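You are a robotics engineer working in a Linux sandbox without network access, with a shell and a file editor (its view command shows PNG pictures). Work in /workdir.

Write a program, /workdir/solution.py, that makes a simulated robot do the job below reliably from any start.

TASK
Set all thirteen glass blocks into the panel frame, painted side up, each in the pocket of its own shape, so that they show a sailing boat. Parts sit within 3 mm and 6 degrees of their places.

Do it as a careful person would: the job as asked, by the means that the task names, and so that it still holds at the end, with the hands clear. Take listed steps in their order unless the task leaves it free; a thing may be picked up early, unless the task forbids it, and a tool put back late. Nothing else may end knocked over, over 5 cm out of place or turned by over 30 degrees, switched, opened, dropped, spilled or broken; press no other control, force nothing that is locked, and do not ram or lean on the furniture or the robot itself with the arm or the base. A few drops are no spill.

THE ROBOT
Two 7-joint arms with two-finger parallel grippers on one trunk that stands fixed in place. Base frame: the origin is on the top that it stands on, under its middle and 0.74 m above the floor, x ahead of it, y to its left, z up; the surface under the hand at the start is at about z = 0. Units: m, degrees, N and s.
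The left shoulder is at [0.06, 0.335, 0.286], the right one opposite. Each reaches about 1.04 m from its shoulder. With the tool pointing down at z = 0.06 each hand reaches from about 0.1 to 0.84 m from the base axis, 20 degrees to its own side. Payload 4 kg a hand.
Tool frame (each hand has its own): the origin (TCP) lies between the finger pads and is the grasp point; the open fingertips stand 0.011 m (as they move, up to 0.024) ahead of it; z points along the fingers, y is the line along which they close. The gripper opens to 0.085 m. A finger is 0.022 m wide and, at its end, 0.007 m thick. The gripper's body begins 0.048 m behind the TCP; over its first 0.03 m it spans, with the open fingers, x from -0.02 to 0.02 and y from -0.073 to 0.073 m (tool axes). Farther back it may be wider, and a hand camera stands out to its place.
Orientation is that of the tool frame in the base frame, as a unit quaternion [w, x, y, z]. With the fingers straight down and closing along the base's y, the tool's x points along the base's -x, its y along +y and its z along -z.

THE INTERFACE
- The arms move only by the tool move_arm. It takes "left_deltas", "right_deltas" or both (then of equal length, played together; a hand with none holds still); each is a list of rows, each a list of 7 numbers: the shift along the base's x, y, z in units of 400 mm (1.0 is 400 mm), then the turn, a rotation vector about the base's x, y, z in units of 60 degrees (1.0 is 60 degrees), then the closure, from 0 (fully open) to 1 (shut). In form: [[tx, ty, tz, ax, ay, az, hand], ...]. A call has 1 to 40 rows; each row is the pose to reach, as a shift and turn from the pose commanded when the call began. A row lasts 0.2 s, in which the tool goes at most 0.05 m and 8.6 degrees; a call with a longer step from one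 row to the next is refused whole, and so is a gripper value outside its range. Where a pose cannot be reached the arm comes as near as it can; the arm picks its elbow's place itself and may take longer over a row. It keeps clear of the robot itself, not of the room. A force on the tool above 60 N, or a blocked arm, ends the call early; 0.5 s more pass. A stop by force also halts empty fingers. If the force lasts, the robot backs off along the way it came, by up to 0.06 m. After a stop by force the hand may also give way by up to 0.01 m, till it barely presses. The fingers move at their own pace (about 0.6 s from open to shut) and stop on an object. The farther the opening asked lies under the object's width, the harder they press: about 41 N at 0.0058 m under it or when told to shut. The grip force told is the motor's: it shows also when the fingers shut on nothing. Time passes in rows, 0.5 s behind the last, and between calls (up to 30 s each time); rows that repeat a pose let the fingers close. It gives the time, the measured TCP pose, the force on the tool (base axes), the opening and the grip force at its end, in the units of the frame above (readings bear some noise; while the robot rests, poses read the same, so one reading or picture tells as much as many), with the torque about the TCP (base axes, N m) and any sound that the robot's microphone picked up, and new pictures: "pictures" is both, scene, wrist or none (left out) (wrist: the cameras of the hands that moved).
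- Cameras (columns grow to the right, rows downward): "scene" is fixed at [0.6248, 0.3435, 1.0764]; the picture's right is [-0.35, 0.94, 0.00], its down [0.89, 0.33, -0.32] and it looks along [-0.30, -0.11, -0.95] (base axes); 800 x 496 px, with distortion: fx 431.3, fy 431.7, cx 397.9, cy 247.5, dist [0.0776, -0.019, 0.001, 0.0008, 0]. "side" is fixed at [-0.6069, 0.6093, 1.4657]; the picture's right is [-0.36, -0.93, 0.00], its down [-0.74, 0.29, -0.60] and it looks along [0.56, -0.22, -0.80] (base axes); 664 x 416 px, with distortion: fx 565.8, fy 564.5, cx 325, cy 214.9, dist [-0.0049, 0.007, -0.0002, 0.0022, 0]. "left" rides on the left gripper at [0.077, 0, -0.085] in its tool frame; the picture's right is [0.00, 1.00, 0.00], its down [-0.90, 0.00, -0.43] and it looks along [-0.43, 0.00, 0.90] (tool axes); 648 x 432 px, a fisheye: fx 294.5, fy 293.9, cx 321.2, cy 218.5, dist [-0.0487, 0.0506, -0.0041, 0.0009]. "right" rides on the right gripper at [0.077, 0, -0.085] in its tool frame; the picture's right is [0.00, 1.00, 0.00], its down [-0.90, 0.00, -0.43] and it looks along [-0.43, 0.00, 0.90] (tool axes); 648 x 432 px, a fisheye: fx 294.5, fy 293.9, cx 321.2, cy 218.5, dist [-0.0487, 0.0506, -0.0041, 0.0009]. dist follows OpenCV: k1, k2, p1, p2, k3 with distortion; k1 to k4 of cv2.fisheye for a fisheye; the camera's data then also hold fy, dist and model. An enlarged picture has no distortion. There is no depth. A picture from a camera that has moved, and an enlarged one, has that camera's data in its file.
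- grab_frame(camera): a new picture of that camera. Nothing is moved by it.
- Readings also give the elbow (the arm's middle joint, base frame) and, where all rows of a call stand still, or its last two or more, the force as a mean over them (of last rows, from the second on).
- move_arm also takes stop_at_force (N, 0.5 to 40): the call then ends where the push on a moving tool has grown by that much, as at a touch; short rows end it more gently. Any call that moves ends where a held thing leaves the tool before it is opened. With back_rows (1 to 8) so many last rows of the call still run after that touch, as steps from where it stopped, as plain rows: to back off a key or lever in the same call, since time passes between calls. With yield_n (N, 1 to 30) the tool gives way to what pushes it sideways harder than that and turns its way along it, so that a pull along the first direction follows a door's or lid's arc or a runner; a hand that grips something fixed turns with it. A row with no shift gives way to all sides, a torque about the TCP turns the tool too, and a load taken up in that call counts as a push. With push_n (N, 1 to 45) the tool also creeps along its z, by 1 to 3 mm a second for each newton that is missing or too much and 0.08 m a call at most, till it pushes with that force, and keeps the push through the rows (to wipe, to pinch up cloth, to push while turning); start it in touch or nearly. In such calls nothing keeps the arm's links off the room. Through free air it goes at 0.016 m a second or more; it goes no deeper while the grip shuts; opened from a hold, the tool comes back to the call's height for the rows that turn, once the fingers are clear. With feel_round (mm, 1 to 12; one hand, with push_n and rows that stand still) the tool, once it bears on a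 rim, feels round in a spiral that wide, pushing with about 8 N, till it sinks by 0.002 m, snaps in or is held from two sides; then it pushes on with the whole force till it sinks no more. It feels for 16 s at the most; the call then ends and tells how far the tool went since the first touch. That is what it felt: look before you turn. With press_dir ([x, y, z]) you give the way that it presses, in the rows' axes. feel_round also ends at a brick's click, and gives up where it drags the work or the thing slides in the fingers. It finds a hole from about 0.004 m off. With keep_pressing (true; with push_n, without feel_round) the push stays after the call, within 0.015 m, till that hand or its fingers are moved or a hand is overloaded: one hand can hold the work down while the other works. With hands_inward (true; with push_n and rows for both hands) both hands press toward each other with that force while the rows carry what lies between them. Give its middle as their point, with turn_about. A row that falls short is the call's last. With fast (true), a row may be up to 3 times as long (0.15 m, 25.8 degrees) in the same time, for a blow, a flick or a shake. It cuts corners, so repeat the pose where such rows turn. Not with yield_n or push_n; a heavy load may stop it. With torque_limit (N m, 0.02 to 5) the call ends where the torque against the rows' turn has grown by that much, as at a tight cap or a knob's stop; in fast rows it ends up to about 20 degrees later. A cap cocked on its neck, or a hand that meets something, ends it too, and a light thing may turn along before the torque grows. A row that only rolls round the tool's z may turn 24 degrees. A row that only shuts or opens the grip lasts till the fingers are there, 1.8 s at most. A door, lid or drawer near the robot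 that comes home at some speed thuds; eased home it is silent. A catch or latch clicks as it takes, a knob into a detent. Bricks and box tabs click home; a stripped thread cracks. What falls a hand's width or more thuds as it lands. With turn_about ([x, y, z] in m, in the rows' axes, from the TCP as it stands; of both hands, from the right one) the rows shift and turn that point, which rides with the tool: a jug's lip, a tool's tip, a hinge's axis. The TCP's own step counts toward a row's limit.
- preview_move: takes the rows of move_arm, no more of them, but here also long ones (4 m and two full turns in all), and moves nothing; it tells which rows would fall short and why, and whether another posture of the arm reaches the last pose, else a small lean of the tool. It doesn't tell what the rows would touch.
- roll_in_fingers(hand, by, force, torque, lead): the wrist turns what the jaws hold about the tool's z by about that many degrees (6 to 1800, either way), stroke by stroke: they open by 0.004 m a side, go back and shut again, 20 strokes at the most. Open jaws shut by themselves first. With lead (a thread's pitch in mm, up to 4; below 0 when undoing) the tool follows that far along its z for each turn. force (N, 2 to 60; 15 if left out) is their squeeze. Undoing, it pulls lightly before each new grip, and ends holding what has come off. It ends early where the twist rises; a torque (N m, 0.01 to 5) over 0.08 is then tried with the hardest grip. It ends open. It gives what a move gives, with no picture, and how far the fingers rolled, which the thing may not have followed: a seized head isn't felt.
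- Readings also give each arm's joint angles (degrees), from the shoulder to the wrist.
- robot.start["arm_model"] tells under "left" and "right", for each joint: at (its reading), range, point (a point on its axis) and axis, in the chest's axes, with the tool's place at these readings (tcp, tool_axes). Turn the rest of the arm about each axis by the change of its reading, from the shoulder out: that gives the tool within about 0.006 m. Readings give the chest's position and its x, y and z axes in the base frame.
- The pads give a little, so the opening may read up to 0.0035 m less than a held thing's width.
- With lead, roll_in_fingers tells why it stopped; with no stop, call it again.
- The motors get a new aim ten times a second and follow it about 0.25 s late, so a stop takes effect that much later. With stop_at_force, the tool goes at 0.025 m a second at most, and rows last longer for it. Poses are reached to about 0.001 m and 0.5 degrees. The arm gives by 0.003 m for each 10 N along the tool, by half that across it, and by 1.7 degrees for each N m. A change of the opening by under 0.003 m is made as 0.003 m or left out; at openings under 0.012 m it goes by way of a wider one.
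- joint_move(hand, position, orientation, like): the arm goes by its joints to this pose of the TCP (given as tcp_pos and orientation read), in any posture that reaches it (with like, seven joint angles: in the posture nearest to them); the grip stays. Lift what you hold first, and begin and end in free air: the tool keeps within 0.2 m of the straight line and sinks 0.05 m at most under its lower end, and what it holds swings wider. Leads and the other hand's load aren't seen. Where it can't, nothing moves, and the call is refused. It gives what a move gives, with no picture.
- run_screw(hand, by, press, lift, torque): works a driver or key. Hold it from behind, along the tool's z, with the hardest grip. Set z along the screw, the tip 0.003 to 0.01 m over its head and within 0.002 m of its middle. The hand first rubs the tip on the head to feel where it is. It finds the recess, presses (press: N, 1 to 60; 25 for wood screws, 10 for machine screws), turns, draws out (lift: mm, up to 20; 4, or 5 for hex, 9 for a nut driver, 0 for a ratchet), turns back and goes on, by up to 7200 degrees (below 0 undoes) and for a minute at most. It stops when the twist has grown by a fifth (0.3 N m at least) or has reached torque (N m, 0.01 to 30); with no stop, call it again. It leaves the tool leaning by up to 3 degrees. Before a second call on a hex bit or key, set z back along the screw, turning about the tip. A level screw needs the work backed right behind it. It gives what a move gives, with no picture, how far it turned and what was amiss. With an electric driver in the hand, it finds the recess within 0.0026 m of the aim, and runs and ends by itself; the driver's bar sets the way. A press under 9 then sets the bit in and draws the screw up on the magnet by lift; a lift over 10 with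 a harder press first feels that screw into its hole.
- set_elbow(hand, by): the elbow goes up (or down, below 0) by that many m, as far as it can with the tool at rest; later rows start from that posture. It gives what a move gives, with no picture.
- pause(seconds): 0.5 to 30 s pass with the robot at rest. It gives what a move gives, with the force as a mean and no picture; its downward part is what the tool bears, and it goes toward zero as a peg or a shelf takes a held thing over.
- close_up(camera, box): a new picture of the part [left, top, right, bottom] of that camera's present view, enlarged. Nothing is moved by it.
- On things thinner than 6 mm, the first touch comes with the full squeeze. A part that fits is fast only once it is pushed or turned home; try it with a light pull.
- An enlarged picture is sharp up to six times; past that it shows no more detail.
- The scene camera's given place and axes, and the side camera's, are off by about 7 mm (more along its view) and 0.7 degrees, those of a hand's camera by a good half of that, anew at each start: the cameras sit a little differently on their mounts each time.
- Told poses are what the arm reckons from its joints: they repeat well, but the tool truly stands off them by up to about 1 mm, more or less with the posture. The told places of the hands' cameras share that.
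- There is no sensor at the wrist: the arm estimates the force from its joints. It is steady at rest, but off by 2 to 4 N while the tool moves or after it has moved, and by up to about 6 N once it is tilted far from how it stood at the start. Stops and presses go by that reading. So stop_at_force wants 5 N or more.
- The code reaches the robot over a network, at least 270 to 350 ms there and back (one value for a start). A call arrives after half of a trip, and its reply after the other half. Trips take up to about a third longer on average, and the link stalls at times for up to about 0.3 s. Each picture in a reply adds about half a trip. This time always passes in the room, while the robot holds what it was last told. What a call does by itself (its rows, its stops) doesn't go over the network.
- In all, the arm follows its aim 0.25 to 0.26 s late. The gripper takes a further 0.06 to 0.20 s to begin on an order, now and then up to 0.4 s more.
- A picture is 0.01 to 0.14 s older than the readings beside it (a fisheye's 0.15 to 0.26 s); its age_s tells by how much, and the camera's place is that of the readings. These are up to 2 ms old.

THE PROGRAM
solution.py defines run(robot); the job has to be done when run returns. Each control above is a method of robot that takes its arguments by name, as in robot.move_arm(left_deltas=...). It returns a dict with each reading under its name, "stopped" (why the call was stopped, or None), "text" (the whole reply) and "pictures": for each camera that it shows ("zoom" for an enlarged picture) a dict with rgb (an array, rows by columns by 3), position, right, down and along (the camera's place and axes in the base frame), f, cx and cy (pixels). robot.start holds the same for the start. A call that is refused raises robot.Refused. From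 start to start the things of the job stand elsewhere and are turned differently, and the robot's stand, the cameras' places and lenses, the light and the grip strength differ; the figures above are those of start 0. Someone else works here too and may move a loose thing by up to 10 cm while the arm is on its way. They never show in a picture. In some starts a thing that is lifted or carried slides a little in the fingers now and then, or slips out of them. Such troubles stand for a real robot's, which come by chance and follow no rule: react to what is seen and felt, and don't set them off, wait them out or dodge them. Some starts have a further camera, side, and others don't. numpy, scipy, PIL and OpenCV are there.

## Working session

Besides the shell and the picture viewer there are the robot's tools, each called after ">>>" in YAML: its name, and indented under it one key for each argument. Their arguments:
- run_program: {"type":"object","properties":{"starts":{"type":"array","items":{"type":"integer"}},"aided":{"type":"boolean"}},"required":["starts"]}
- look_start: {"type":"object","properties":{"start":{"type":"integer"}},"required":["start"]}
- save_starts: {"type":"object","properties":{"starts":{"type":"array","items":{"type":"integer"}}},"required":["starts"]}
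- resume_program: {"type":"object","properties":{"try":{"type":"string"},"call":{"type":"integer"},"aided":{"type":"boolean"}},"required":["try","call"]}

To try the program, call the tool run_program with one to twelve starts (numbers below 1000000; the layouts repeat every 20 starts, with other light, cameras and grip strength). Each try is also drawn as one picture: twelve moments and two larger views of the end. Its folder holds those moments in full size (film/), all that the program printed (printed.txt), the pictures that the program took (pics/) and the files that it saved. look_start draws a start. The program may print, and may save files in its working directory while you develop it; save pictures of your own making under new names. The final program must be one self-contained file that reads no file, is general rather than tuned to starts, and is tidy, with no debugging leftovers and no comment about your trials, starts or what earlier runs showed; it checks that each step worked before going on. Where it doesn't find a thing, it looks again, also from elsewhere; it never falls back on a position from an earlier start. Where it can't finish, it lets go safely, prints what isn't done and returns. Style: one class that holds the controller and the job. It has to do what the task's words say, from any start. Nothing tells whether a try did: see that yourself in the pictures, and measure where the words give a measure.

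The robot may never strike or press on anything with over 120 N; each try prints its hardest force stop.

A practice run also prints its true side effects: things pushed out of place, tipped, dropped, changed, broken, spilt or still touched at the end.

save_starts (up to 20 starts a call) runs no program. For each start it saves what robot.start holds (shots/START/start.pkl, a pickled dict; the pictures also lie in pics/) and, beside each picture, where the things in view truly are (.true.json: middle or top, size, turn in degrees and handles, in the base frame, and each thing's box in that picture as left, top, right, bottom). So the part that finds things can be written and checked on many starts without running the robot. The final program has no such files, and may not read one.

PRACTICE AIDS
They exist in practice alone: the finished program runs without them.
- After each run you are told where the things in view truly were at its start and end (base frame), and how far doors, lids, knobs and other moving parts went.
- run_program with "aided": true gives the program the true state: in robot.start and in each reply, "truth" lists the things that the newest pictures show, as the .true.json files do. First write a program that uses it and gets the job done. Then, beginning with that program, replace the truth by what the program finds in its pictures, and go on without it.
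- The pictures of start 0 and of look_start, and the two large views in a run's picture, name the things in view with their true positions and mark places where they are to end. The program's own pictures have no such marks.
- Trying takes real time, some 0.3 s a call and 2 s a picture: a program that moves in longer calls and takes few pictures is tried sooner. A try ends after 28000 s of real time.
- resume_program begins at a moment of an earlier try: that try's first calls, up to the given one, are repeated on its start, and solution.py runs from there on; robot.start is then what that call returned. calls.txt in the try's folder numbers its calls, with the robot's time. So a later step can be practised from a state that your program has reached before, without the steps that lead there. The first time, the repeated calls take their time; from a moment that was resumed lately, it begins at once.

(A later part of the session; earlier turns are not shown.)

```bash
cd /workdir/dev; cat p5_kin.py p6_plan.py
```

```text
# ----------------------------------------------------------------------------- the robot's shape

FULL_OPENING = 0.085
# Balls (x, y, z, radius) that enclose the trunk in the base frame and the hand in the tool frame.
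TRUNK_BALLS = np.array(
    [(0, 0, 0.025, 0.054), (0.04, 0, 0.088, 0.03), (0, 0, 0.088, 0.034), (-0.07, 0, 0.088, 0.04)]
    + [(0.02 - 0.31 * z, 0, z, 0.03) for z in np.arange(0.13, 0.85, 0.04)])
HEAD_BALL = (-0.17, 0, 0.93, 0.13)
HAND_BALLS = np.array(
    [(0, 0, z, 0.041) for z in (-0.26, -0.22, -0.18, -0.145, -0.112)]
    + [(0.08, 0, -0.098, 0.022), (0, 0, -0.075, 0.028)]
    + [(x, side * y, z, radius) for side in (-1, 1) for x, y, z, radius in
       ((0.052, 0.026, -0.155, 0.028), (-0.04, 0.018, -0.1, 0.028), (0, 0.046, -0.074, 0.025),
        (0, 0.045, -0.038, 0.022))]
    + [(0, side * 0.032, -0.004, 0.014) for side in (-1, 1)])
# Balls along the arm: the joint whose point starts the link, the fraction of the way, the radius.
ARM_BALLS = ([(1, part, 0.054) for part in (0.25, 0.42, 0.59, 0.76)] + [(3, 0, 0.064)]
             + [(3, part, 0.048) for part in (0.3, 0.5, 0.7)] + [(3, 1, 0.052)])
UPPER_ARM, FOREARM, HAND, FINGERS = slice(0, 5), slice(5, 9), slice(9, None), -2
BALL_RADII = np.r_[[ball[2] for ball in ARM_BALLS], HAND_BALLS[:, 3]]
POINTING_DOWN = pose(turn=(0, np.pi, 0))


def tip_length(opening):
    """How far the fingertips stand ahead of the TCP."""
    return np.interp(opening, (0.015, 0.029, 0.045, 0.06, 0.073, 0.085),
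                     (0.024, 0.0235, 0.0217, 0.019, 0.0157, 0.011))


def hand_bodies(opening):
    """The corners of convex bodies that cover the gripper, in the tool frame."""
    tip, half = tip_length(opening), opening / 2
    finger = [(half - 0.001, tip), (half + 0.014, tip), (half + 0.014, tip - 0.04), (half - 0.001, tip - 0.04)]
    link = [(half - 0.002, tip - 0.036), (half + 0.032, tip - 0.036), (0.066, -0.09), (0.005, -0.075)]
    palm = [(0, -0.046), (0.04, -0.05), (0.04, -0.08), (0, -0.08)]
    return [np.array([(x, side * y, z) for y, z in section for x in (-width, width)])
            for section, width in ((finger, 0.0115), (link, 0.02), (palm, 0.022)) for side in (-1, 1)]


def make_chain(model, chest):
    """An arm's joints in the base frame, with all of them at zero (the arm then stands straight up)."""
    points, axes = apply(chest, model["point"]), np.array(model["axis"]) @ chest[:3, :3].T
    tool = pose(model["tcp"])
    tool[:3, :3] = Rotation.from_matrix(np.array(model["tool_axes"]).T).as_matrix()
    tool = chest @ tool
    for joint, angle in enumerate(np.radians(model["at"])):
        axes[joint] /= np.linalg.norm(axes[joint])
        back = pose(points[joint]) @ pose(turn=-angle * axes[joint]) @ pose(-points[joint])
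        points, tool = np.vstack([points[:joint], apply(back, points[joint:])]), back @ tool
        axes[joint:] = axes[joint:] @ back[:3, :3].T
    cross = np.cross(np.eye(3)[None], axes[:, None])
    column = [(*points[0, :2], z, 0.05) for z in np.arange(0.02, points[1, 2] - 0.03, 0.04)]
    limits = np.radians(model["range"])
    limits[3, 0] = np.radians(8)  # a straight elbow cannot be steered
    return SimpleNamespace(
        points=points, axes=axes, tool=tool, cross=cross, square=cross @ cross, limits=limits,
        signs=np.sign(axes.sum(1)), shoulder=np.r_[points[0, :2], points[1, 2]],
        column=np.array(column + [(*points[0, :2], points[1, 2], 0.064)]))


def forward(chain, joints):
    """Joint points, joint axes and tool poses for an array of postures."""
    turn, point = np.eye(3), np.broadcast_to(chain.points[0], joints.shape[:-1] + (3,))
    steps = np.diff(np.vstack([chain.points, chain.tool[:3, 3]]), axis=0)
    sines, cosines = np.sin(joints)[..., None, None], np.cos(joints)[..., None, None]
    points, axes = [], []
    for joint in range(7):
        turn = turn @ (np.eye(3) + sines[..., joint, :, :] * chain.cross[joint]
                       + (1 - cosines[..., joint, :, :]) * chain.square[joint])
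        points.append(point)
        axes.append(turn @ chain.axes[joint])
        point = point + turn @ steps[joint]
    tools = np.zeros(joints.shape[:-1] + (4, 4))
    tools[..., :3, :3], tools[..., :3, 3], tools[..., 3, 3] = turn @ chain.tool[:3, :3], point, 1
    return np.stack(points, -2), np.stack(axes, -2), tools


def step_towards(chain, joints, targets):
    """The least change of joints towards tool poses, as the arm makes it, and how far off they were."""
    points, axes, tools = forward(chain, joints)
    miss = np.concatenate([targets[:, :3, 3] - tools[:, :3, 3],
                           np.cross(tools[:, :3, :3], targets[:, :3, :3], axis=1).sum(2) / 2], 1)
    slopes = np.concatenate([np.cross(axes, tools[:, None, :3, 3] - points), axes], 2)
    step = slopes @ np.linalg.solve(slopes.swapaxes(1, 2) @ slopes + 1e-5 * np.eye(6), miss[..., None])
    return joints + np.clip(step[..., 0], -0.6, 0.6), np.linalg.norm(miss, axis=1)


def solve_postures(chain, tools, swivels):
    """Postures for tool poses, with the elbow swung from its highest place: the poses' numbers and the joints."""
    index, swivel, side = (grid.ravel() for grid in np.meshgrid(np.arange(len(tools)), swivels, (1, -1)))
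    tools = np.asarray(tools)[index]
    upper, fore = np.diff(chain.points[1::2, 2])
    line = tools[:, :3, 3] - (chain.tool[2, 3] - chain.points[5, 2]) * tools[:, :3, 2] - chain.shoulder
    span = np.linalg.norm(line, axis=1)[:, None]
    along = line / span
    level = np.cross((0, 0, 1), along)
    level /= np.linalg.norm(level, axis=1)[:, None]
    cosine = np.clip((upper ** 2 + span ** 2 - fore ** 2) / (2 * upper * span), -1, 0.999)
    arm = cosine * along + np.sqrt(1 - cosine ** 2) * (
        np.cos(swivel)[:, None] * np.cross(along, level) + np.sin(swivel)[:, None] * level)
    first = np.column_stack([np.arctan2(side * arm[:, 1], side * arm[:, 0]), side * np.arccos(arm[:, 2])])
    shoulder = Rotation.from_euler("ZY", first)
    x, y, z = shoulder.inv().apply(line - upper * arm).T
    second = np.column_stack([np.arctan2(y, x), np.arctan2(np.hypot(x, y), z)])
    wrist = (shoulder * Rotation.from_euler("ZY", second)).inv().as_matrix() @ tools[:, :3, :3] @ chain.tool[:3, :3].T
    third = np.column_stack([np.arctan2(wrist[:, 1, 2], wrist[:, 0, 2]), np.arccos(np.clip(wrist[:, 2, 2], -1, 1)),
                             np.arctan2(wrist[:, 2, 1], -wrist[:, 2, 0])])
    bent_back = np.abs(third[:, 0]) > 2.2
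    third[bent_back] = wrap(third[bent_back] * (1, -1, 1) + (np.pi, 0, np.pi))
    joints = np.hstack([first, second, third]) * chain.signs
    for _ in range(4):
        joints, miss = step_towards(chain, joints, tools)
    joints = wrap(joints)
    keep = (miss < 1e-3) & (np.abs(joints[:, 2]) < 2.0)
    return index[keep], joints[keep]


def follow(chain, joints, paths):
    """The postures in which the arm runs through paths of tool poses, and whether it can."""
    postures, able = [], np.ones(len(joints), bool)
    for targets in np.swapaxes(paths, 0, 1):
        before = joints
        joints, _ = step_towards(chain, joints, targets)
        joints, miss = step_towards(chain, joints, targets)
        able &= (miss < 0.03) & (np.abs(joints - before).max(1) < 0.7)
        postures.append(joints)
    return np.stack(postures, 1), able


def ball_centres(chain, joints):
    points, _, tools = forward(chain, joints)
    arm = [points[..., joint, :] * (1 - part) + points[..., joint + 2, :] * part for joint, part, _ in ARM_BALLS]
    hand = HAND_BALLS[:, :3] @ tools[..., :3, :3].swapaxes(-1, -2) + tools[..., None, :3, 3]
    return np.concatenate([np.stack(arm, -2), hand], -2).astype(np.float32)


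def arm_balls(chain, joints):
    """The balls of an arm's moving links in one or several postures."""
    centres = ball_centres(chain, joints)
    return np.concatenate([centres, np.broadcast_to(BALL_RADII[:, None], centres.shape[:-1] + (1,))], -1).reshape(-1, 4)


def ball_gap(centres, radii, others):
    """The least gap between each set of balls and some other balls."""
    others = others.astype(np.float32)
    square = (centres ** 2).sum(-1)[..., None] - 2 * centres @ others[:, :3].T + (others[:, :3] ** 2).sum(1)
    return ((np.sqrt(np.maximum(square, 0)) - others[:, 3]).min(-1) - radii).min(-1)


def hide_balls(view, balls):
    local = apply(inverse(view.pose), balls[:, :3])
    distance = np.linalg.norm(local, axis=1)
    for centre, radius, far, ahead in zip(to_pixels(view.lens, local), balls[:, 3], distance, local[:, 2]):
        if ahead > 0.3 * far and np.abs(centre).max() < 4000:
            size = 1.1 * view.lens.focus[0] * radius / (far if view.lens.fisheye else ahead)
            cv2.circle(view.open, (int(centre[0]), int(centre[1])), int(min(size, 2000)) + 2, 0, -1)


def table_outline(views, balls):
    """The convex outline of the wooden top and of some balls. Beyond it there may be walls or furniture."""
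    low, high, step = np.array([-0.5, -1.1]), np.array([1.3, 1.3]), 0.006
    votes = 0
    for view in views:
        top = top_view(view, low, high, 0, step)
        colours = cv2.blur(tones(top.log) - view.wood, (3, 3))
        wood = (np.abs(colours[..., 1]) < 0.13) & (np.abs(colours[..., 2]) < 0.05) & (colours[..., 0] > -0.6)
        fineness = view.lens.focus[0] * view.pose[2, 3] / ((top.grid - view.pose[:3, 3]) ** 2).sum(-1)
        votes = votes + np.where(wood, 1, -1) * top.seen * fineness * (fineness > 110)
    wood = cv2.morphologyEx((votes > 0).astype(np.uint8), cv2.MORPH_OPEN, np.ones((9, 9), np.uint8))
    for ball in balls:
        cv2.circle(wood, np.round((ball[:2] - low) / step).astype(int).tolist(), round(ball[3] / step), 1, -1)
    return low + cv2.approxPolyDP(cv2.convexHull(cv2.findNonZero(wood)), 1.0, True)[:, 0] * step

# ----------------------------------------------------------------------------- planning

HOVER = 0.08  # how far above a grip the hand waits and looks
CARRY_HEIGHT = BLOCK_HEIGHT + 0.044  # of a carried block's top
GRIP_GAP, RELEASE_GAP, SQUEEZE = 0.014, 0.005, 0.01  # openings over and under a block's width
DEEPEST_FALL = 0.0042  # a block is let go at most this far above its pocket's floor
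LEAST_GAP, EASY_GAP = 0.008, 0.04
TRAVEL_FLOOR = 0.07
SWIVELS = np.radians([0, -18, 18, -38, 38])
JOINT_WEIGHTS = np.array([1, 1, 1, 1, 0.6, 0.6, 0.25])
# Joints 2 to 6 of postures that keep an arm close to its own foot.
FOLDS = np.radians([(-10, 0, 120, 0, 70), (0, 0, 85, 0, 95), (-20, 0, 60, 0, 95), (-15, 0, 30, 0, 20)])


def clearance(chain, joints, room, floor=0.0):
    """How far an arm keeps from the room, from itself and (0.1 m a radian) from its joints' ends."""
    centres = ball_centres(chain, joints)
    normals = inward_normals(room.outline)
    inside = centres[..., :2] @ normals.T - (normals * room.outline).sum(1) - BALL_RADII[:, None]
    inside[..., UPPER_ARM, normals[:, 0] > 0.3] += 0.1  # the elbow may lean over the table's near edge
    folded = np.linalg.norm(centres[..., HAND, None, :] - centres[..., None, UPPER_ARM, :], axis=-1)
    return np.min([
        ball_gap(centres, BALL_RADII, room.balls),
        ball_gap(centres[..., FOREARM.start:, :], BALL_RADII[FOREARM.start:], chain.column),
        inside.min((-1, -2)),
        (folded - BALL_RADII[HAND, None] - BALL_RADII[UPPER_ARM]).min((-1, -2)),
        (centres[..., 2] - BALL_RADII)[..., :FINGERS].min(-1) - floor,
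        0.1 * np.minimum(joints - chain.limits[:, 0], chain.limits[:, 1] - joints).min(-1)], 0)


def effort(joints, others):
    return np.linalg.norm((joints - others) * JOINT_WEIGHTS, axis=-1)


def tightness(gap):
    return np.where(gap > LEAST_GAP, (np.maximum(EASY_GAP - gap, 0) / 0.02) ** 2, np.inf)


def posture_cost(joints, now):
    """Prefers an elbow that stands high, in a posture near the present one."""
    return 0.15 * effort(joints, now) + 0.25 * joints[:, 2] ** 2 + 0.1 * joints[:, 4] ** 2


def between(corners, steps):
    """Evenly spaced postures along the lines through each set of corner postures."""
    parts = np.arange(steps)[:, None] / steps
    lines = corners[..., :-1, None, :] * (1 - parts) + corners[..., 1:, None, :] * parts
    return np.concatenate([lines.reshape(*corners.shape[:-2], -1, 7), corners[..., -1:, :]], -2)


def find_way(chain, start, goal, room):
    """The corner postures of a free way from one posture to another, or None."""
    ends = clearance(chain, np.array([start, goal]), room, TRAVEL_FLOOR)
    needed = np.interp(np.linspace(0, 1, 43), (0, 0.2, 0.8, 1), np.minimum((ends[0], 1, 1, ends[1]), 0.03)) - 0.006
    random = np.random.default_rng(0)
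    for count, spread in ((1, 0), (40, 0.05), (80, 0.2), (150, 0.45), (300, 0.8)):
        ways = start + np.linspace(0, 1, 4)[:, None] * (goal - start) + np.zeros((count, 1, 1))
        if spread:
            vias = start + np.sort(random.random((count, 2, 1)), 1) * (goal - start)
            fold = FOLDS[random.integers(len(FOLDS), size=(count, 1))]
            vias[..., 1:6] += random.random((count, 1, 1)) * min(1, 8 * spread) * (fold - vias[..., 1:6])
            ways[:, 1:3] = vias + spread * random.normal(size=(count, 2, 7)) * (1, 0.5, 1, 0.5, 1, 0.5, 1)
        free = (clearance(chain, between(ways, 14), room, TRAVEL_FLOOR) > needed).all(1)
        if free.any():
            best = ways[free][effort(ways[free, 1:], ways[free, :-1]).sum(1).argmin()]
            return best if spread else best[::3]
    return None


def finger_points(width, opening):
    """The fingers' lowest corners in the tool frame, holding a block and opened around it."""
    corners = ((0.011, 0.001, 0), (0.011, 0.007, 0), (0.0075, 0.0135, 0.0065), (0.011, 0.007, 0.012),
               (0.018, 0.03, 0.036))
    return np.array([(x * half, side * (gap / 2 + y), tip_length(width) - back) for half, y, back in corners
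                     for gap in (width, opening) for side in (-1, 1) for x in (-1, 0, 1)])


def headroom(tools, points, bodies, margin):
    """How far points that ride with tool poses stay above the table and above bodies (pose, outline) on it."""
    points = points @ tools[..., :3, :3].swapaxes(-1, -2) + tools[..., None, :3, 3]
    floor = np.zeros(points.shape[:-1])
    for place, polygon in bodies:
        corners = apply(place, at_height(polygon, 0))
        floor = np.maximum(floor, (depth_inside(corners[:, :2], points) > -margin) * corners[:, 2].max())
    return (points[..., 2] - floor).min(-1)


def grips_of(shape, pitches, rolls):
    """Ways to hold a block by its parallel sides, deep ones first. Each has the tool's pose in the block's frame."""
    short = min(shape.body[:2], shape.body[2:], key=lambda side: np.ptp(side[:, 0]))
    grips = []
    for flip, pitch, roll in itertools.product((0, np.pi), np.radians(pitches), np.radians(rolls)):
        lean = pose(turn=(0, 0, flip)) @ pose(turn=(roll, pitch, 0)) @ POINTING_DOWN
        grips.append([SimpleNamespace(
            pose=pose((short[:, 0].mean() / 2, 0, -depth)) @ lean @ pose((0, 0, -tip_length(shape.width))),
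            width=shape.width + BLOCK_HEIGHT * abs(roll) / 2, spare=spare, kind=(flip, pitch, roll),
            cost=2.5 * abs(pitch) + 8 * abs(roll) + 60 * (0.012 - depth) + 80 * (GRIP_GAP - spare))
            for depth in (0.012, 0.009, 0.0075, 0.0055) for spare in (GRIP_GAP, 0.007)
            if depth > 0.003 + shape.width * abs(roll) / 2])
    return grips


def route(source, way):
    """The poses of a block that is carried from above one pose to above the goal of a way."""
    height = max(CARRY_HEIGHT, source[2, 3] + 0.025)
    line = way.goal[:2, 3] - source[:2, 3]
    aside = way.bulge * line[::-1] * (1, -1) / max(np.linalg.norm(line), 0.1)
    turn = way.turn + wrap(yaw_of(way.goal) - yaw_of(source) - way.turn)
    lean = turn_of(inverse(levelled(source, 0)) @ source)
    poses = []
    for part in np.linspace(0, 1, 19):
        arch = part * (1 - part)
        place = source[:2, 3] + (part + way.lag * arch) * line + 4 * arch * aside
        poses.append(flat_pose(*place, height, yaw_of(source) + (part - way.lag * arch) * turn)
                     @ pose(turn=max(0, 1 - 4 * part) * lean))
    return poses


def ways_to(source, goals, winding):
    """Ways to turn a block towards each goal: on a straight line, or also on bent ones."""
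    ways = []
    for goal in goals:
        short = wrap(yaw_of(goal) - yaw_of(source))
        for turn in (short, short - 2 * np.pi * np.sign(short)):
            for bulge, lag in itertools.product((0, -0.1, 0.1), (0, -1, 1)) if winding else [(0, 0)]:
                if abs(turn) < 5.3:
                    ways.append(SimpleNamespace(goal=goal, turn=turn, bulge=bulge, lag=lag,
                                                cost=0.08 * abs(turn) + 2 * abs(bulge) + 0.1 * abs(lag)))
    return ways


def stations(source, way):
    """The poses of a block's frame as the hand passes from gripping it to leaving it at its goal."""
    return [source, raised(source, HOVER), *route(source, way), way.goal, raised(way.goal, HOVER)]


def best_carry(arm, room, source, grips, ways):
    """The cheapest grip, posture and way in which an arm can carry a block, or None."""
    index, joints = solve_postures(arm.chain, [source @ grip.pose for grip in grips], SWIVELS)
    cost = np.array([grips[i].cost for i in index]) + posture_cost(joints, arm.joints)
    at_source = cost + tightness(clearance(arm.chain, joints, room))
    starts = [i for i in np.argsort(at_source)[:36] if np.isfinite(at_source[i])]
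    if not starts:
        return None
    start, way = np.array(list(itertools.product(starts, range(len(ways))))).T
    paths = np.array([stations(source, each) for each in ways])[way]
    postures, able = follow(arm.chain, joints[start], paths @ np.array([[grips[i].pose] for i in index[start]]))
    able &= ((postures > arm.chain.limits[:, 0]) & (postures < arm.chain.limits[:, 1])).all((1, 2))
    if not able.any():
        return None
    start, way, postures = start[able], way[able], postures[able]
    gap = clearance(arm.chain, postures, room).min(1)
    cost = cost[start] + tightness(gap) + [ways[i].cost for i in way] + 0.25 * postures[:, -2, 2] ** 2
    best = cost.argmin()
    if np.isinf(cost[best]):
        return None
    return SimpleNamespace(arm=arm, source=source, grip=grips[index[start[best]]], way=ways[way[best]],
                           postures=postures[best], gap=gap[best], cost=cost[best])


def rows_through(start, poses, closure):
    """Rows for move_arm that lead through poses, as shifts and turns from a start."""
    rows, last = [], np.zeros(3)
    for target in poses:
        turn = turn_of(target @ inverse(start))
        other = turn * (1 - 2 * np.pi / max(np.linalg.norm(turn), 1e-6))
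        last = min(turn, other, key=lambda each: np.linalg.norm(each - last))
        rows.append([*((target[:3, 3] - start[:3, 3]) / 0.4).tolist(), *(last / np.radians(60)).tolist(), closure])
    return rows


def in_steps(start, poses):
    """Fills in a line of poses, so that each step fits into one row."""
    steps = []
    for before, after in zip([start, *poses], poses):
        shift, turn = after[:3, 3] - before[:3, 3], turn_of(inverse(before) @ after)
        count = 1 + int(max(np.linalg.norm(shift) / 0.03, np.linalg.norm(turn) / np.radians(7.5)))
        steps += [shifted(before @ pose(turn=turn * part), shift * part) for part in np.arange(1, count + 1) / count]
    return steps
```

```bash
cd /workdir/dev; cat p7_job.py
```

```text
# ----------------------------------------------------------------------------- the job

# Rows without filled neighbours leave more room for the fingers, so every other row comes first.
ORDER = sorted(SHAPES, key=lambda name: (0, 2, 3, 1).index(SHAPES[name].row))
MOST_TRIES = 10
TOUCH_FORCE = 8


class Glazier:
    """The controller of both arms and their cameras, and the job that they do."""

    def __init__(self, robot):
        self.robot = robot
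        start = robot.start
        chest = pose(start["chest position"])
        chest[:3, :3] = Rotation.from_matrix(np.transpose(start["chest axes"])).as_matrix()
        self.arms = [SimpleNamespace(name=name, chain=make_chain(start["arm_model"][name], chest), closure=0.0)
                     for name in ("left", "right")]
        self.read(start)
        for arm in self.arms:
            arm.mount = inverse(arm.tool) @ told_pose(start["pictures"][arm.name])
        self.cameras = {name: SimpleNamespace(lens=lens_of(picture), correction=np.eye(4), wood=None)
                        for name, picture in start["pictures"].items()}
        self.fixed_cameras = [name for name in self.cameras if name not in ("left", "right")]
        self.table = None  # the outline of the table
        self.frame = None  # the pose of the frame
        self.places = {}  # the poses of the loose blocks, as far as they are known
        self.seated = []  # the blocks that were seen in their pockets
        self.mirages = []  # names and poses of blocks that turned out not to be there
        self.setbacks = {name: [] for name in SHAPES}  # the kinds of grip that came to nothing
        self.tries = dict.fromkeys(SHAPES, 0)

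    # ------------------------------------------------------------------------- moving

    def read(self, reply):
        for arm in self.arms:
            arm.tool = pose(reply[f"{arm.name}_tcp_pos"])
            arm.tool[:3, :3] = Rotation.from_quat(np.roll(reply[f"{arm.name}_orientation"], -1)).as_matrix()
            arm.joints = np.radians(reply[f"{arm.name}_joint angles"])
            arm.opening = reply[f"{arm.name}_width"]

    def other(self, arm):
        return self.arms[arm is self.arms[0]]

    def room_for(self, arm, with_other_arm=False):
        other = self.other(arm)
        balls = [TRUNK_BALLS, [HEAD_BALL], other.chain.column]
        if with_other_arm:
            balls.append(arm_balls(other.chain, other.joints))
        return SimpleNamespace(outline=self.table, balls=np.vstack(balls))

    def move(self, arm, poses, opening=None, feeling=False):
        """Moves the tool through poses, if need be slowly and only until it touches. Tells if it arrived."""
        if opening is not None:
            arm.closure = float(np.clip(1 - opening / FULL_OPENING, 0, 1))
        steps = in_steps(arm.tool, poses) + poses[-1:]
        for first in range(0, len(steps), 36):
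            orders = {f"{arm.name}_deltas": rows_through(arm.tool, steps[first:first + 36], arm.closure)}
            if feeling:
                orders["stop_at_force"] = TOUCH_FORCE
            reply = self.robot.move_arm(**orders)
            self.read(reply)
            if reply["stopped"] or not is_near(arm.tool, steps[:first + 36][-1], 0.004, 2.5):
                return False
        return True

    def set_opening(self, arm, opening):
        arm.closure = float(np.clip(1 - opening / FULL_OPENING, 0, 1))
        self.read(self.robot.move_arm(**{f"{arm.name}_deltas": [[0, 0, 0, 0, 0, 0, arm.closure]] * 3}))

    def rise(self, arm, by=HOVER):
        """Lifts the tool straight up, slowly at first."""
        self.move(arm, [raised(arm.tool, part * by) for part in (0.06, 0.2, 1)])

    def in_reach(self, arm, poses):
        """Whether the robot itself holds that the tool can run through these poses."""
        reply = self.robot.preview_move(**{f"{arm.name}_deltas": rows_through(arm.tool, poses, arm.closure)})
        return "fall short" not in reply["text"]

    def is_free(self, arm, poses):
        """Whether the arm stays clear of the room and of the other arm on its way through tool poses."""
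        postures, able = follow(arm.chain, arm.joints[None], np.array([in_steps(arm.tool, poses)]))
        return able[0] and clearance(arm.chain, postures, self.room_for(arm, True)).min() > LEAST_GAP / 2

    def swing(self, arm, way):
        """Leads an arm by its joints along a way, in pieces short enough that it cannot stray."""
        for start, end in zip(way, way[1:]):
            for joints in np.linspace(start, end, 2 + int(effort(start, end) / 0.9))[1:]:
                tool = forward(arm.chain, joints)[2]
                try:
                    self.read(self.robot.joint_move(
                        hand=arm.name, position=tool[:3, 3].tolist(), like=np.degrees(joints).tolist(),
                        orientation=np.roll(Rotation.from_matrix(tool[:3, :3]).as_quat(), 1).tolist()))
                except self.robot.Refused:
                    return False
                if effort(arm.joints, joints) > 0.25:
                    return False
        return True

    def make_room(self, arm, postures):
        """Folds the other arm away if it stands where this one is to pass."""
        other, swept = self.other(arm), arm_balls(arm.chain, postures)
        if ball_gap(ball_centres(other.chain, other.joints), BALL_RADII, swept) > EASY_GAP:
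            return True
        rests = np.array([(heading, *fold, np.clip(other.joints[6], -2.5, 2.5))
                          for heading in np.radians(np.arange(-150, 151, 15)) for fold in FOLDS])
        gap = ball_gap(ball_centres(other.chain, rests), BALL_RADII, swept)
        cost = (tightness(np.minimum(gap, clearance(other.chain, rests, self.room_for(other), TRAVEL_FLOOR)))
                + 0.3 * effort(rests, other.joints) - 4 * np.minimum(gap, 0.25))
        for best in np.argsort(cost)[:min(4, np.isfinite(cost).sum())]:
            way = find_way(other.chain, other.joints, rests[best], self.room_for(other, True))
            if way is not None:
                return self.swing(other, way)
        return False

    def travel(self, arm, goal, onward=()):
        """Brings an empty hand's arm into a posture, with room for the postures that are to follow."""
        way = find_way(arm.chain, arm.joints, goal, self.room_for(arm))
        return (way is not None and self.make_room(arm, np.vstack([between(way, 14), *onward]))
                and self.swing(arm, way))

    def look_at(self, arms, point, distance, unlike=()):
        """Points one arm's camera at a point, if it can from another side than some headings. Returns that arm."""
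        stands = np.array(list(itertools.product(np.radians(np.arange(0, 360, 30)), (0, 0.25, -0.35), (1, 1.4))))
        heading, pitch, farther = stands.T
        cost = np.abs(pitch) + 2 * farther + sum(2 * np.maximum(np.cos(heading - each) - 0.1, 0) for each in unlike)
        options = []
        for arm in arms:
            tools = np.array([pose(turn=(0, 0, yaw)) @ pose(turn=(0, tilt, 0)) @ POINTING_DOWN
                              for yaw, tilt, _ in stands])
            cameras = tools @ arm.mount
            tools[:, :3, 3] = point - cameras[:, :3, 3] - distance * farther[:, None] * cameras[:, :3, 2]
            index, joints = solve_postures(arm.chain, tools, SWIVELS[:3])
            gap = clearance(arm.chain, joints, self.room_for(arm), TRAVEL_FLOOR)
            total = cost[index] + posture_cost(joints, arm.joints) + tightness(gap - 0.01)
            options += [(total[i], arm, joints[i], heading[index[i]]) for i in np.flatnonzero(np.isfinite(total))]
        for _, arm, joints, chosen in sorted(options, key=lambda option: option[0])[:5]:
            if self.travel(arm, joints):
                arm.heading = chosen
                return arm
        return None

    # ------------------------------------------------------------------------- seeing

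    def view_of(self, name, picture, wide=True):
        """A camera's picture as a view in which the robot itself is left out."""
        camera = self.cameras[name]
        view = make_view(picture, camera.correction)
        for arm in self.arms:
            if arm.name == name:
                for body in hand_bodies(arm.opening):
                    hide(view, apply(arm.tool, body))
            elif wide:
                hide_balls(view, arm_balls(arm.chain, arm.joints))
        if wide:
            hide_balls(view, np.vstack([TRUNK_BALLS, *(arm.chain.column for arm in self.arms)]))
        wood = wood_tone(view) if wide or camera.wood is None else None
        view.wood = camera.wood = camera.wood if wood is None else wood
        return view

    def wide_views(self, names):
        views = [self.view_of(name, self.robot.grab_frame(camera=name)["pictures"][name]) for name in names]
        return [view for view in views if view.wood is not None]

    def zoom(self, arm, points):
        """An enlarged view of some points through a hand's camera."""
        camera = self.cameras[arm.name]
        pixels = to_pixels(camera.lens, apply(inverse(arm.tool @ arm.mount @ camera.correction), points))
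        low = np.clip(pixels.min(0), (70, 0), camera.lens.size - (180, 110))
        high = np.clip(pixels.max(0), low + 110, camera.lens.size - (70, 0))
        reply = self.robot.close_up(camera=arm.name, box=np.r_[low, high].astype(int).tolist())
        return self.view_of(arm.name, reply["pictures"]["zoom"], wide=False)

    def table_points(self, spacing, margin):
        """A grid of points on the table that an arm can reach."""
        axes = [np.arange(low, high, spacing) for low, high in zip(self.table.min(0) + margin, self.table.max(0))]
        points = np.array(list(itertools.product(*axes)))
        reach = np.min([np.linalg.norm(points - arm.chain.shoulder[:2], axis=1) for arm in self.arms], 0)
        return points[(depth_inside(self.table, points) > margin - 0.001) & (reach < 0.85)]

    def sweep(self, near):
        """Yields wide views: first of the fixed cameras, then from over ever farther parts of the table."""
        yield self.wide_views(self.fixed_cameras)
        for point in sorted(self.table_points(0.24, 0.1), key=lambda point: np.linalg.norm(point - near[:2])):
            arm = self.look_at(self.arms, np.r_[point, 0], 0.33)
            if arm is not None:
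                yield self.wide_views([arm.name, "scene"])

    def find_frame(self, views):
        """Finds the frame anywhere on the table in wide views."""
        middle, radius = (self.table.min(0) + self.table.max(0)) / 2, np.ptp(self.table, axis=0) / 2 - 0.16
        for view in sorted(views, key=lambda view: view.pose[2, 3]):
            fit = spot_frame(view, middle, radius, np.radians(np.arange(0, 360, 4)), self.seated)
            if is_firm(fit) and fit.count > 300 - 20 * len(self.seated):
                self.frame = levelled(fit.pose, FRAME_TOP)
                return True
        return False

    def track_frame(self, view):
        """Measures the frame anew in a close view. Tells if it is still about where it was."""
        spread = (0.003, 0.003, 0.0007, 0.003, 0.003, 0.02)
        fit = fit_frame(view, levelled(self.frame, FRAME_TOP), spread, 0.005, self.seated)
        if is_firm(fit):
            self.frame = fit.pose
        return is_firm(fit)

    def calibrate(self, arm):
        """Finds how a hand's camera sits on its mount, from three views of the frame."""
        sights, headings = [], []
        for aim in ring(np.zeros(3), 0.045)[[0, 4, 8, 2, 6, 10, 1]]:
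            if self.look_at([arm], apply(self.frame, aim), 0.26, headings[-2:]) is None:
                continue
            headings.append(arm.heading)
            view = self.zoom(arm, apply(self.frame, at_height(inset(FRAME_OUTLINE, -0.02), 0)))
            fit = fit_frame(view, self.frame, (0.01, 0.01, 0.005, 0.015, 0.015, 0.04), 0.012)
            if not is_firm(fit):
                self.find_frame(self.wide_views([arm.name]))
                continue
            self.frame = levelled(fit.pose, FRAME_TOP)
            sights.append((view.told, inverse(view.pose) @ fit.pose))
            if len(sights) >= 3:
                correction, frame, miss = solve_mount(sights[-3:], self.frame)
                if miss < 4:
                    self.cameras[arm.name].correction, self.frame = correction, frame
                    return

    def get_bearings(self):
        """Finds the table, the frame and the blocks, and corrects the cameras on the frame."""
        views = {name: self.view_of(name, picture) for name, picture in self.robot.start["pictures"].items()}
        views = {name: view for name, view in views.items() if view.wood is not None}
        robot = np.vstack([balls for arm in self.arms for balls in (arm.chain.column, arm_balls(arm.chain, arm.joints))])
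        self.table = table_outline(views.values(), robot)
        if not (self.find_frame(views.values()) or any(map(self.find_frame, self.sweep(self.table.mean(0))))):
            return False
        for arm in self.arms:
            self.calibrate(arm)
        for name, view in views.items():
            camera = self.cameras[name]
            if name in self.fixed_cameras:
                fit = spot_frame(view, self.frame[:3, 3], 0.03, yaw_of(self.frame) + np.radians([-2, 0, 2]))
                if is_firm(fit) and is_near(fit.pose, self.frame, 0.035, 3):
                    camera.correction = inverse(view.told) @ self.frame @ inverse(fit.pose) @ view.pose
            view.pose = view.told @ camera.correction
        self.table = table_outline(views.values(), robot)
        self.survey(views.values())
        return True

    def survey(self, views):
        """Notes rough places for the blocks that are missing, from wide views."""
        names = [name for name in SHAPES if name not in self.seated and name not in self.places]
        sightings = []
        for view in map(copy_of, views):
            hide(view, apply(self.frame, prism(FRAME_OUTLINE, -FRAME_TOP, 0.014 if self.seated else 0)), margin=1)
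            sightings += search_blocks(view, names, self.table.min(0), self.table.max(0))
        self.places.update(share_out([
            each for each in sightings
            if depth_inside(self.table, each.pose[:2, 3]) > 0.02 and not self.is_mirage(each.name, each.pose)
            and all(apart(each.pose, place) > 0.028 for place in self.places.values())], names))

    def is_mirage(self, name, place):
        """Whether a block has been looked for in vain at a place more than once."""
        return sum(name == other and apart(place, where) < 0.02 for other, where in self.mirages) > 1

    def note(self, name, place):
        """Keeps the exact pose of a block, or counts it as seated."""
        self.places = {other: where for other, where in self.places.items()
                       if other != name and np.linalg.norm(where[:3, 3] - place[:3, 3]) > 0.02}
        if any(is_near(place, seat, 0.002, 3) for seat in self.seats(name)):
            self.seated.append(name)
        elif is_near(place, levelled(place, BLOCK_HEIGHT), 0.002, 2.5):
            self.places[name] = levelled(place, BLOCK_HEIGHT)
        else:
            self.places[name] = place

    def inspect(self, arm, name, point, radius):
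        """Looks closely round a point and notes the blocks there. Tells if the named one is among them."""
        view, shape = self.zoom(arm, ring(point, radius)), SHAPES[name]
        place = fit_resting(view, shape, self.places[name]) if name in self.places else None
        if place is None and view.wood is not None:
            loose = [other for other in SHAPES if other not in self.seated]
            flat = {each.name: exact for each in search_blocks(view, loose, point[:2] - radius, point[:2] + radius)
                    if (exact := fit_resting(view, SHAPES[each.name], each.pose)) is not None}
            place = flat.pop(name, None)
            for other, where in flat.items():
                self.note(other, where)
            if place is None:
                taken = [*flat.values(), *(self.seats(other)[0] for other in self.seated)]
                place = next((each for each in fits_anyhow(view, shape, point, radius) if not self.is_mirage(name, each)
                              and all(np.linalg.norm(each[:3, 3] - where[:3, 3]) > 0.018 for where in taken)), None)
        if place is None:
            return False
        if apart(place, self.frame) < 0.17:
            hide(view, apply(place, shape.corners))
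            self.track_frame(view)
        self.note(name, place)
        return True

    def look_for(self, name, place):
        """Looks for a block round the pose that it last had, from several sides."""
        self.places[name], headings = place, []
        for radius in (0.14, 0.1, 0.14):
            arm = self.look_at(self.arms, place[:3, 3], 0.26, headings)
            if arm is not None:
                headings.append(arm.heading)
                if self.inspect(arm, name, place[:3, 3], radius):
                    return True
        self.places.pop(name, None)
        self.mirages.append((name, place))
        return False

    def search(self, name):
        """Looks for a missing block all over the table, and then on the frame."""
        for views in self.sweep(self.frame[:3, 3]):
            self.survey(views)
            if name in self.places:
                return True
        return self.look_for(name, self.seats(name)[0])

    # ------------------------------------------------------------------------- planning

    def seats(self, name):
        """The poses in which a block sits in its pocket."""
        return [self.frame @ SHAPES[name].seat @ pose(turn=(0, 0, turn)) for turn in SHAPES[name].symmetries]

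    def bodies(self, without):
        """The poses and outlines of all that stands on the table, but for one block."""
        places = {**self.places, **{name: self.seats(name)[0] for name in self.seated}}
        return [(self.frame, FRAME_OUTLINE)] + [(place, SHAPES[name].body) for name, place in places.items()
                                                if name != without]

    def fall_for(self, name, seat, grip):
        """How far above its pocket's floor a block has to be let go, for the fingers to touch nothing."""
        width = SHAPES[name].width
        return 0.001 - min(0, headroom(seat @ grip, finger_points(width, width + RELEASE_GAP), self.bodies(name), 0.001))

    def usable_grips(self, name, source, pitches, rolls, to_seat):
        """The best grip of each kind that leaves room for the fingers at the source, and at the seat if asked."""
        around = [body for body in self.bodies(name) if apart(body[0], source) < 0.25]
        usable = []
        for kind in grips_of(SHAPES[name], pitches, rolls):
            for grip in sorted(kind, key=lambda grip: grip.cost):
                fingers = finger_points(grip.width, grip.width + grip.spare)
                if headroom(source @ grip.pose, fingers, around, 0.003) > 0.001 and not (
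                        to_seat and self.fall_for(name, self.seats(name)[0], grip.pose) > DEEPEST_FALL):
                    grip.cost += 0.6 * self.setbacks[name].count(grip.kind)
                    usable.append(grip)
                    break
        return usable

    def cheapest(self, source, grips, ways):
        plans = [best_carry(arm, self.room_for(arm), source, grips, ways) for arm in self.arms if grips and ways]
        return min(filter(None, plans), key=lambda plan: plan.cost, default=None)

    def direct_plan(self, name, source):
        """A plan to carry a block from a source to its pocket: with the hand upright if that is easy."""
        for pitches, winding in (((0,), False), ((0, -8, 8, -16, 16), True)):
            grips = self.usable_grips(name, source, pitches, (0,), to_seat=True)
            plan = self.cheapest(source, grips, ways_to(source, self.seats(name), winding))
            if plan and plan.gap > 0.03 and plan.grip.cost < 0.5:
                break
        return plan

    def relay_plan(self, name, source):
        """A plan to carry a block to a free place from which it can be taken to its pocket."""
        grips = self.usable_grips(name, source, range(-40, 41, 10), range(-15, 16, 5), to_seat=False)
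        takers = [arm for arm in self.arms if grips and best_carry(
            arm, self.room_for(arm), source, grips, ways_to(source, [source], False))]
        if not takers:
            return None
        seat, points = self.seats(name)[0], self.table_points(0.03, 0.13)
        setter = min(self.arms, key=lambda arm: abs(np.linalg.norm(seat[:2, 3] - arm.chain.shoulder[:2]) - 0.48))
        free = np.linalg.norm(points, axis=1) > 0.2
        for place, polygon in self.bodies(name):
            free &= depth_inside(apply(place, at_height(polygon, 0))[:, :2], points) < -SHAPES[name].radius - 0.025
        cost = 0.2 * np.linalg.norm(points - source[:2, 3], axis=1) + 0.1 * np.linalg.norm(points - seat[:2, 3], axis=1)
        for arms in (takers, [setter]):
            cost += np.min([8 * (np.linalg.norm(points - arm.chain.shoulder[:2], axis=1) - 0.48) ** 2 for arm in arms], 0)
        for _ in range(8):
            if not free.any():
                break
            point = points[free][cost[free].argmin()]
            free &= np.linalg.norm(points - point, axis=1) > 0.08
            goals = [flat_pose(*point, BLOCK_HEIGHT, yaw_of(source) + turn) for turn in np.radians(np.arange(0, 360, 45))]
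            ways = []
            for way in sorted(ways_to(source, goals, False), key=lambda way: way.cost)[:8]:
                onward = self.direct_plan(name, way.goal)
                if onward:
                    way.cost += onward.cost
                    ways.append(way)
            plan = self.cheapest(source, grips, ways)
            if plan:
                return plan
        return None

    # ------------------------------------------------------------------------- handling

    def holds(self, arm, name):
        return arm.opening > SHAPES[name].width - 0.6 * SQUEEZE

    def take(self, arm, name, source, grip):
        """Lowers the hand round a block and grips it. If that fails, the hand lets go and comes up again."""
        above, tool = arm.tool, source @ grip.pose
        if self.move(arm, [raised(tool, HOVER), raised(tool, 0.035)], opening=grip.width + grip.spare) \
                and self.move(arm, [tool], feeling=True):
            self.set_opening(arm, SHAPES[name].width - SQUEEZE)
            if self.holds(arm, name) and arm.opening < grip.width + 0.002:
                return True
            self.mirages.append((name, source))
            self.set_opening(arm, grip.width + grip.spare)
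        self.rise(arm, above[2, 3] - arm.tool[2, 3])
        return False

    def let_go(self, arm, name, place):
        """Opens the fingers a little, lifts the hand and looks where the block has come to rest."""
        self.set_opening(arm, max(arm.opening, SHAPES[name].width) + RELEASE_GAP)
        self.rise(arm)
        self.places[name] = place
        if not self.inspect(arm, name, place[:3, 3], SHAPES[name].radius + 0.04):
            self.look_for(name, place)

    def set_down(self, arm, name, place, grip):
        """Lowers the held block until it rests, and lets go."""
        self.move(arm, [raised(arm.tool, (place @ grip)[2, 3] - 0.001 - arm.tool[2, 3])], feeling=True)
        self.let_go(arm, name, place)

    def insert(self, arm, name, grip):
        """Measures the held block and the frame in one picture, and lowers the block into its pocket."""
        shape = SHAPES[name]
        for lean in ((0.12, 0, 0), (-0.12, 0, 0), (0, 0.12, 0), (0, -0.12, 0)) * 2:
            held = arm.tool @ inverse(grip)
            view = self.zoom(arm, np.vstack([apply(held, prism(inset(shape.body, -0.012), 0, 0)),
                                             ring(self.seats(name)[0][:3, 3] - (0, 0, 0.014), shape.radius + 0.03)]))
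            measured = fit_held(view, shape, held)
            if measured is not None:
                held, grip = measured, inverse(measured) @ arm.tool
            hide(view, apply(held, prism(inset(shape.body, -0.001), -BLOCK_HEIGHT, 0)))
            tracked = self.track_frame(view)
            if not (tracked or self.find_frame(self.wide_views([arm.name, *self.fixed_cameras]))):
                return False
            seat = max(self.seats(name), key=lambda seat: seat[:3, 0] @ held[:3, 0])
            waiting = raised(seat, CARRY_HEIGHT - SEATED_TOP)
            if measured is None or not tracked:
                waiting = waiting @ pose((0, 0, 0.005), lean)
            elif is_near(held, waiting, 0.008, 6):
                fall = self.fall_for(name, seat, grip)
                if fall > DEEPEST_FALL + 0.001:
                    return False
                if self.lower(arm, seat @ grip, fall) and self.holds(arm, name):
                    self.let_go(arm, name, seat)
                    return True
                self.rise(arm, (waiting @ grip)[2, 3] - arm.tool[2, 3])
            if not (self.holds(arm, name) and self.is_free(arm, [waiting @ grip])
                    and self.move(arm, [waiting @ grip])):
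                return False
        return False

    def lower(self, arm, seated, fall):
        """Lowers a block to the rim and then into its pocket. Tells if it got in deep enough to be let go."""
        rim = raised(seated, FRAME_TOP - POCKET_FLOOR + 0.003)
        if self.move(arm, [raised(seated, arm.tool[2, 3] - seated[2, 3]), rim], feeling=True):
            self.move(arm, [rim, raised(seated, fall)], feeling=True)
        return arm.tool[2, 3] - seated[2, 3] < max(fall + 0.0007, DEEPEST_FALL)

    def transfer(self, name, plan):
        """Carries out a plan, as far as what is seen and felt agrees with it."""
        arm, grip = plan.arm, plan.grip.pose
        self.setbacks[name].append(plan.grip.kind)
        if not self.travel(arm, plan.postures[1], plan.postures):
            return
        if not self.inspect(arm, name, plan.source[:3, 3], SHAPES[name].radius + 0.03):
            self.look_for(name, plan.source)
            return
        source = self.places.get(name)
        if source is None or not is_near(source, plan.source, 0.012, 10):
            self.setbacks[name].pop()
            return
        tools = [station @ grip for station in stations(source, plan.way)]
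        if not (self.in_reach(arm, tools) and self.take(arm, name, source, plan.grip)):
            return
        del self.places[name]
        path = [raised(tools[0], 0.005), *tools[2:-2]]
        if self.move(arm, path) and self.holds(arm, name):
            if plan.way.goal[2, 3] < SEATED_TOP - 0.003:
                self.setbacks[name].clear()
                self.set_down(arm, name, plan.way.goal, grip)
                return
            if self.insert(arm, name, grip):
                return
        if self.holds(arm, name):
            reached = min(range(1, len(path)), key=lambda i: np.linalg.norm(path[i] - arm.tool))
            self.move(arm, path[reached:0:-1])
        place = levelled(arm.tool @ inverse(grip), BLOCK_HEIGHT)
        if self.holds(arm, name):
            self.set_down(arm, name, place, grip)
        else:
            print(f"The {name} block slipped out of the fingers.")
            self.rise(arm, 0.05)
            self.look_for(name, place)

    # ------------------------------------------------------------------------- the job

    def next_step(self, names):
        """Moves the first block for which there is a plan, or else searches for one that is missing."""
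        for name in names:
            if name in self.places:
                plan = self.direct_plan(name, self.places[name]) or self.relay_plan(name, self.places[name])
                if plan:
                    self.tries[name] += 1
                    self.transfer(name, plan)
                    return
        name = min(names, key=lambda name: (name in self.places, self.tries[name]))
        found = self.look_for(name, self.places[name]) if name in self.places else self.search(name)
        self.tries[name] += 2 if found else 4

    def check_panel(self):
        """Looks over the seated blocks once more. Tells if all of them still sit in their pockets."""
        doubtful = list(self.seated)
        arm = self.look_at(self.arms, self.frame[:3, 3], 0.24)
        if arm is not None and not self.track_frame(self.zoom(arm, ring(self.frame[:3, 3], 0.15))):
            self.find_frame(self.wide_views([arm.name, *self.fixed_cameras]))
        for corner in FRAME_OUTLINE if arm is not None else ():
            view = self.zoom(arm, apply(self.frame, at_height(0.4 * corner + 0.65 * FRAME_OUTLINE, 0.014)))
            for name in list(doubtful):
                place = fit_resting(view, SHAPES[name], self.seats(name)[0])
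                if place is not None and is_near(place, self.seats(name)[0], 0.002, 3):
                    doubtful.remove(name)
        for name in doubtful:
            self.seated.remove(name)
            self.look_for(name, self.seats(name)[0])
        return all(name in self.seated for name in doubtful)

    def work(self):
        if not self.get_bearings():
            print("Not done: the frame was not found, so no block is set.")
            return
        for _ in range(3):
            while names := [name for name in ORDER if name not in self.seated and self.tries[name] < MOST_TRIES]:
                self.next_step(names)
            if self.check_panel():
                break
        missing = [name for name in ORDER if name not in self.seated]
        print(f"Not done: these blocks are not in their pockets: {', '.join(missing)}." if missing
              else "All thirteen blocks sit in their pockets.")


def run(robot):
    Glazier(robot).work()
```

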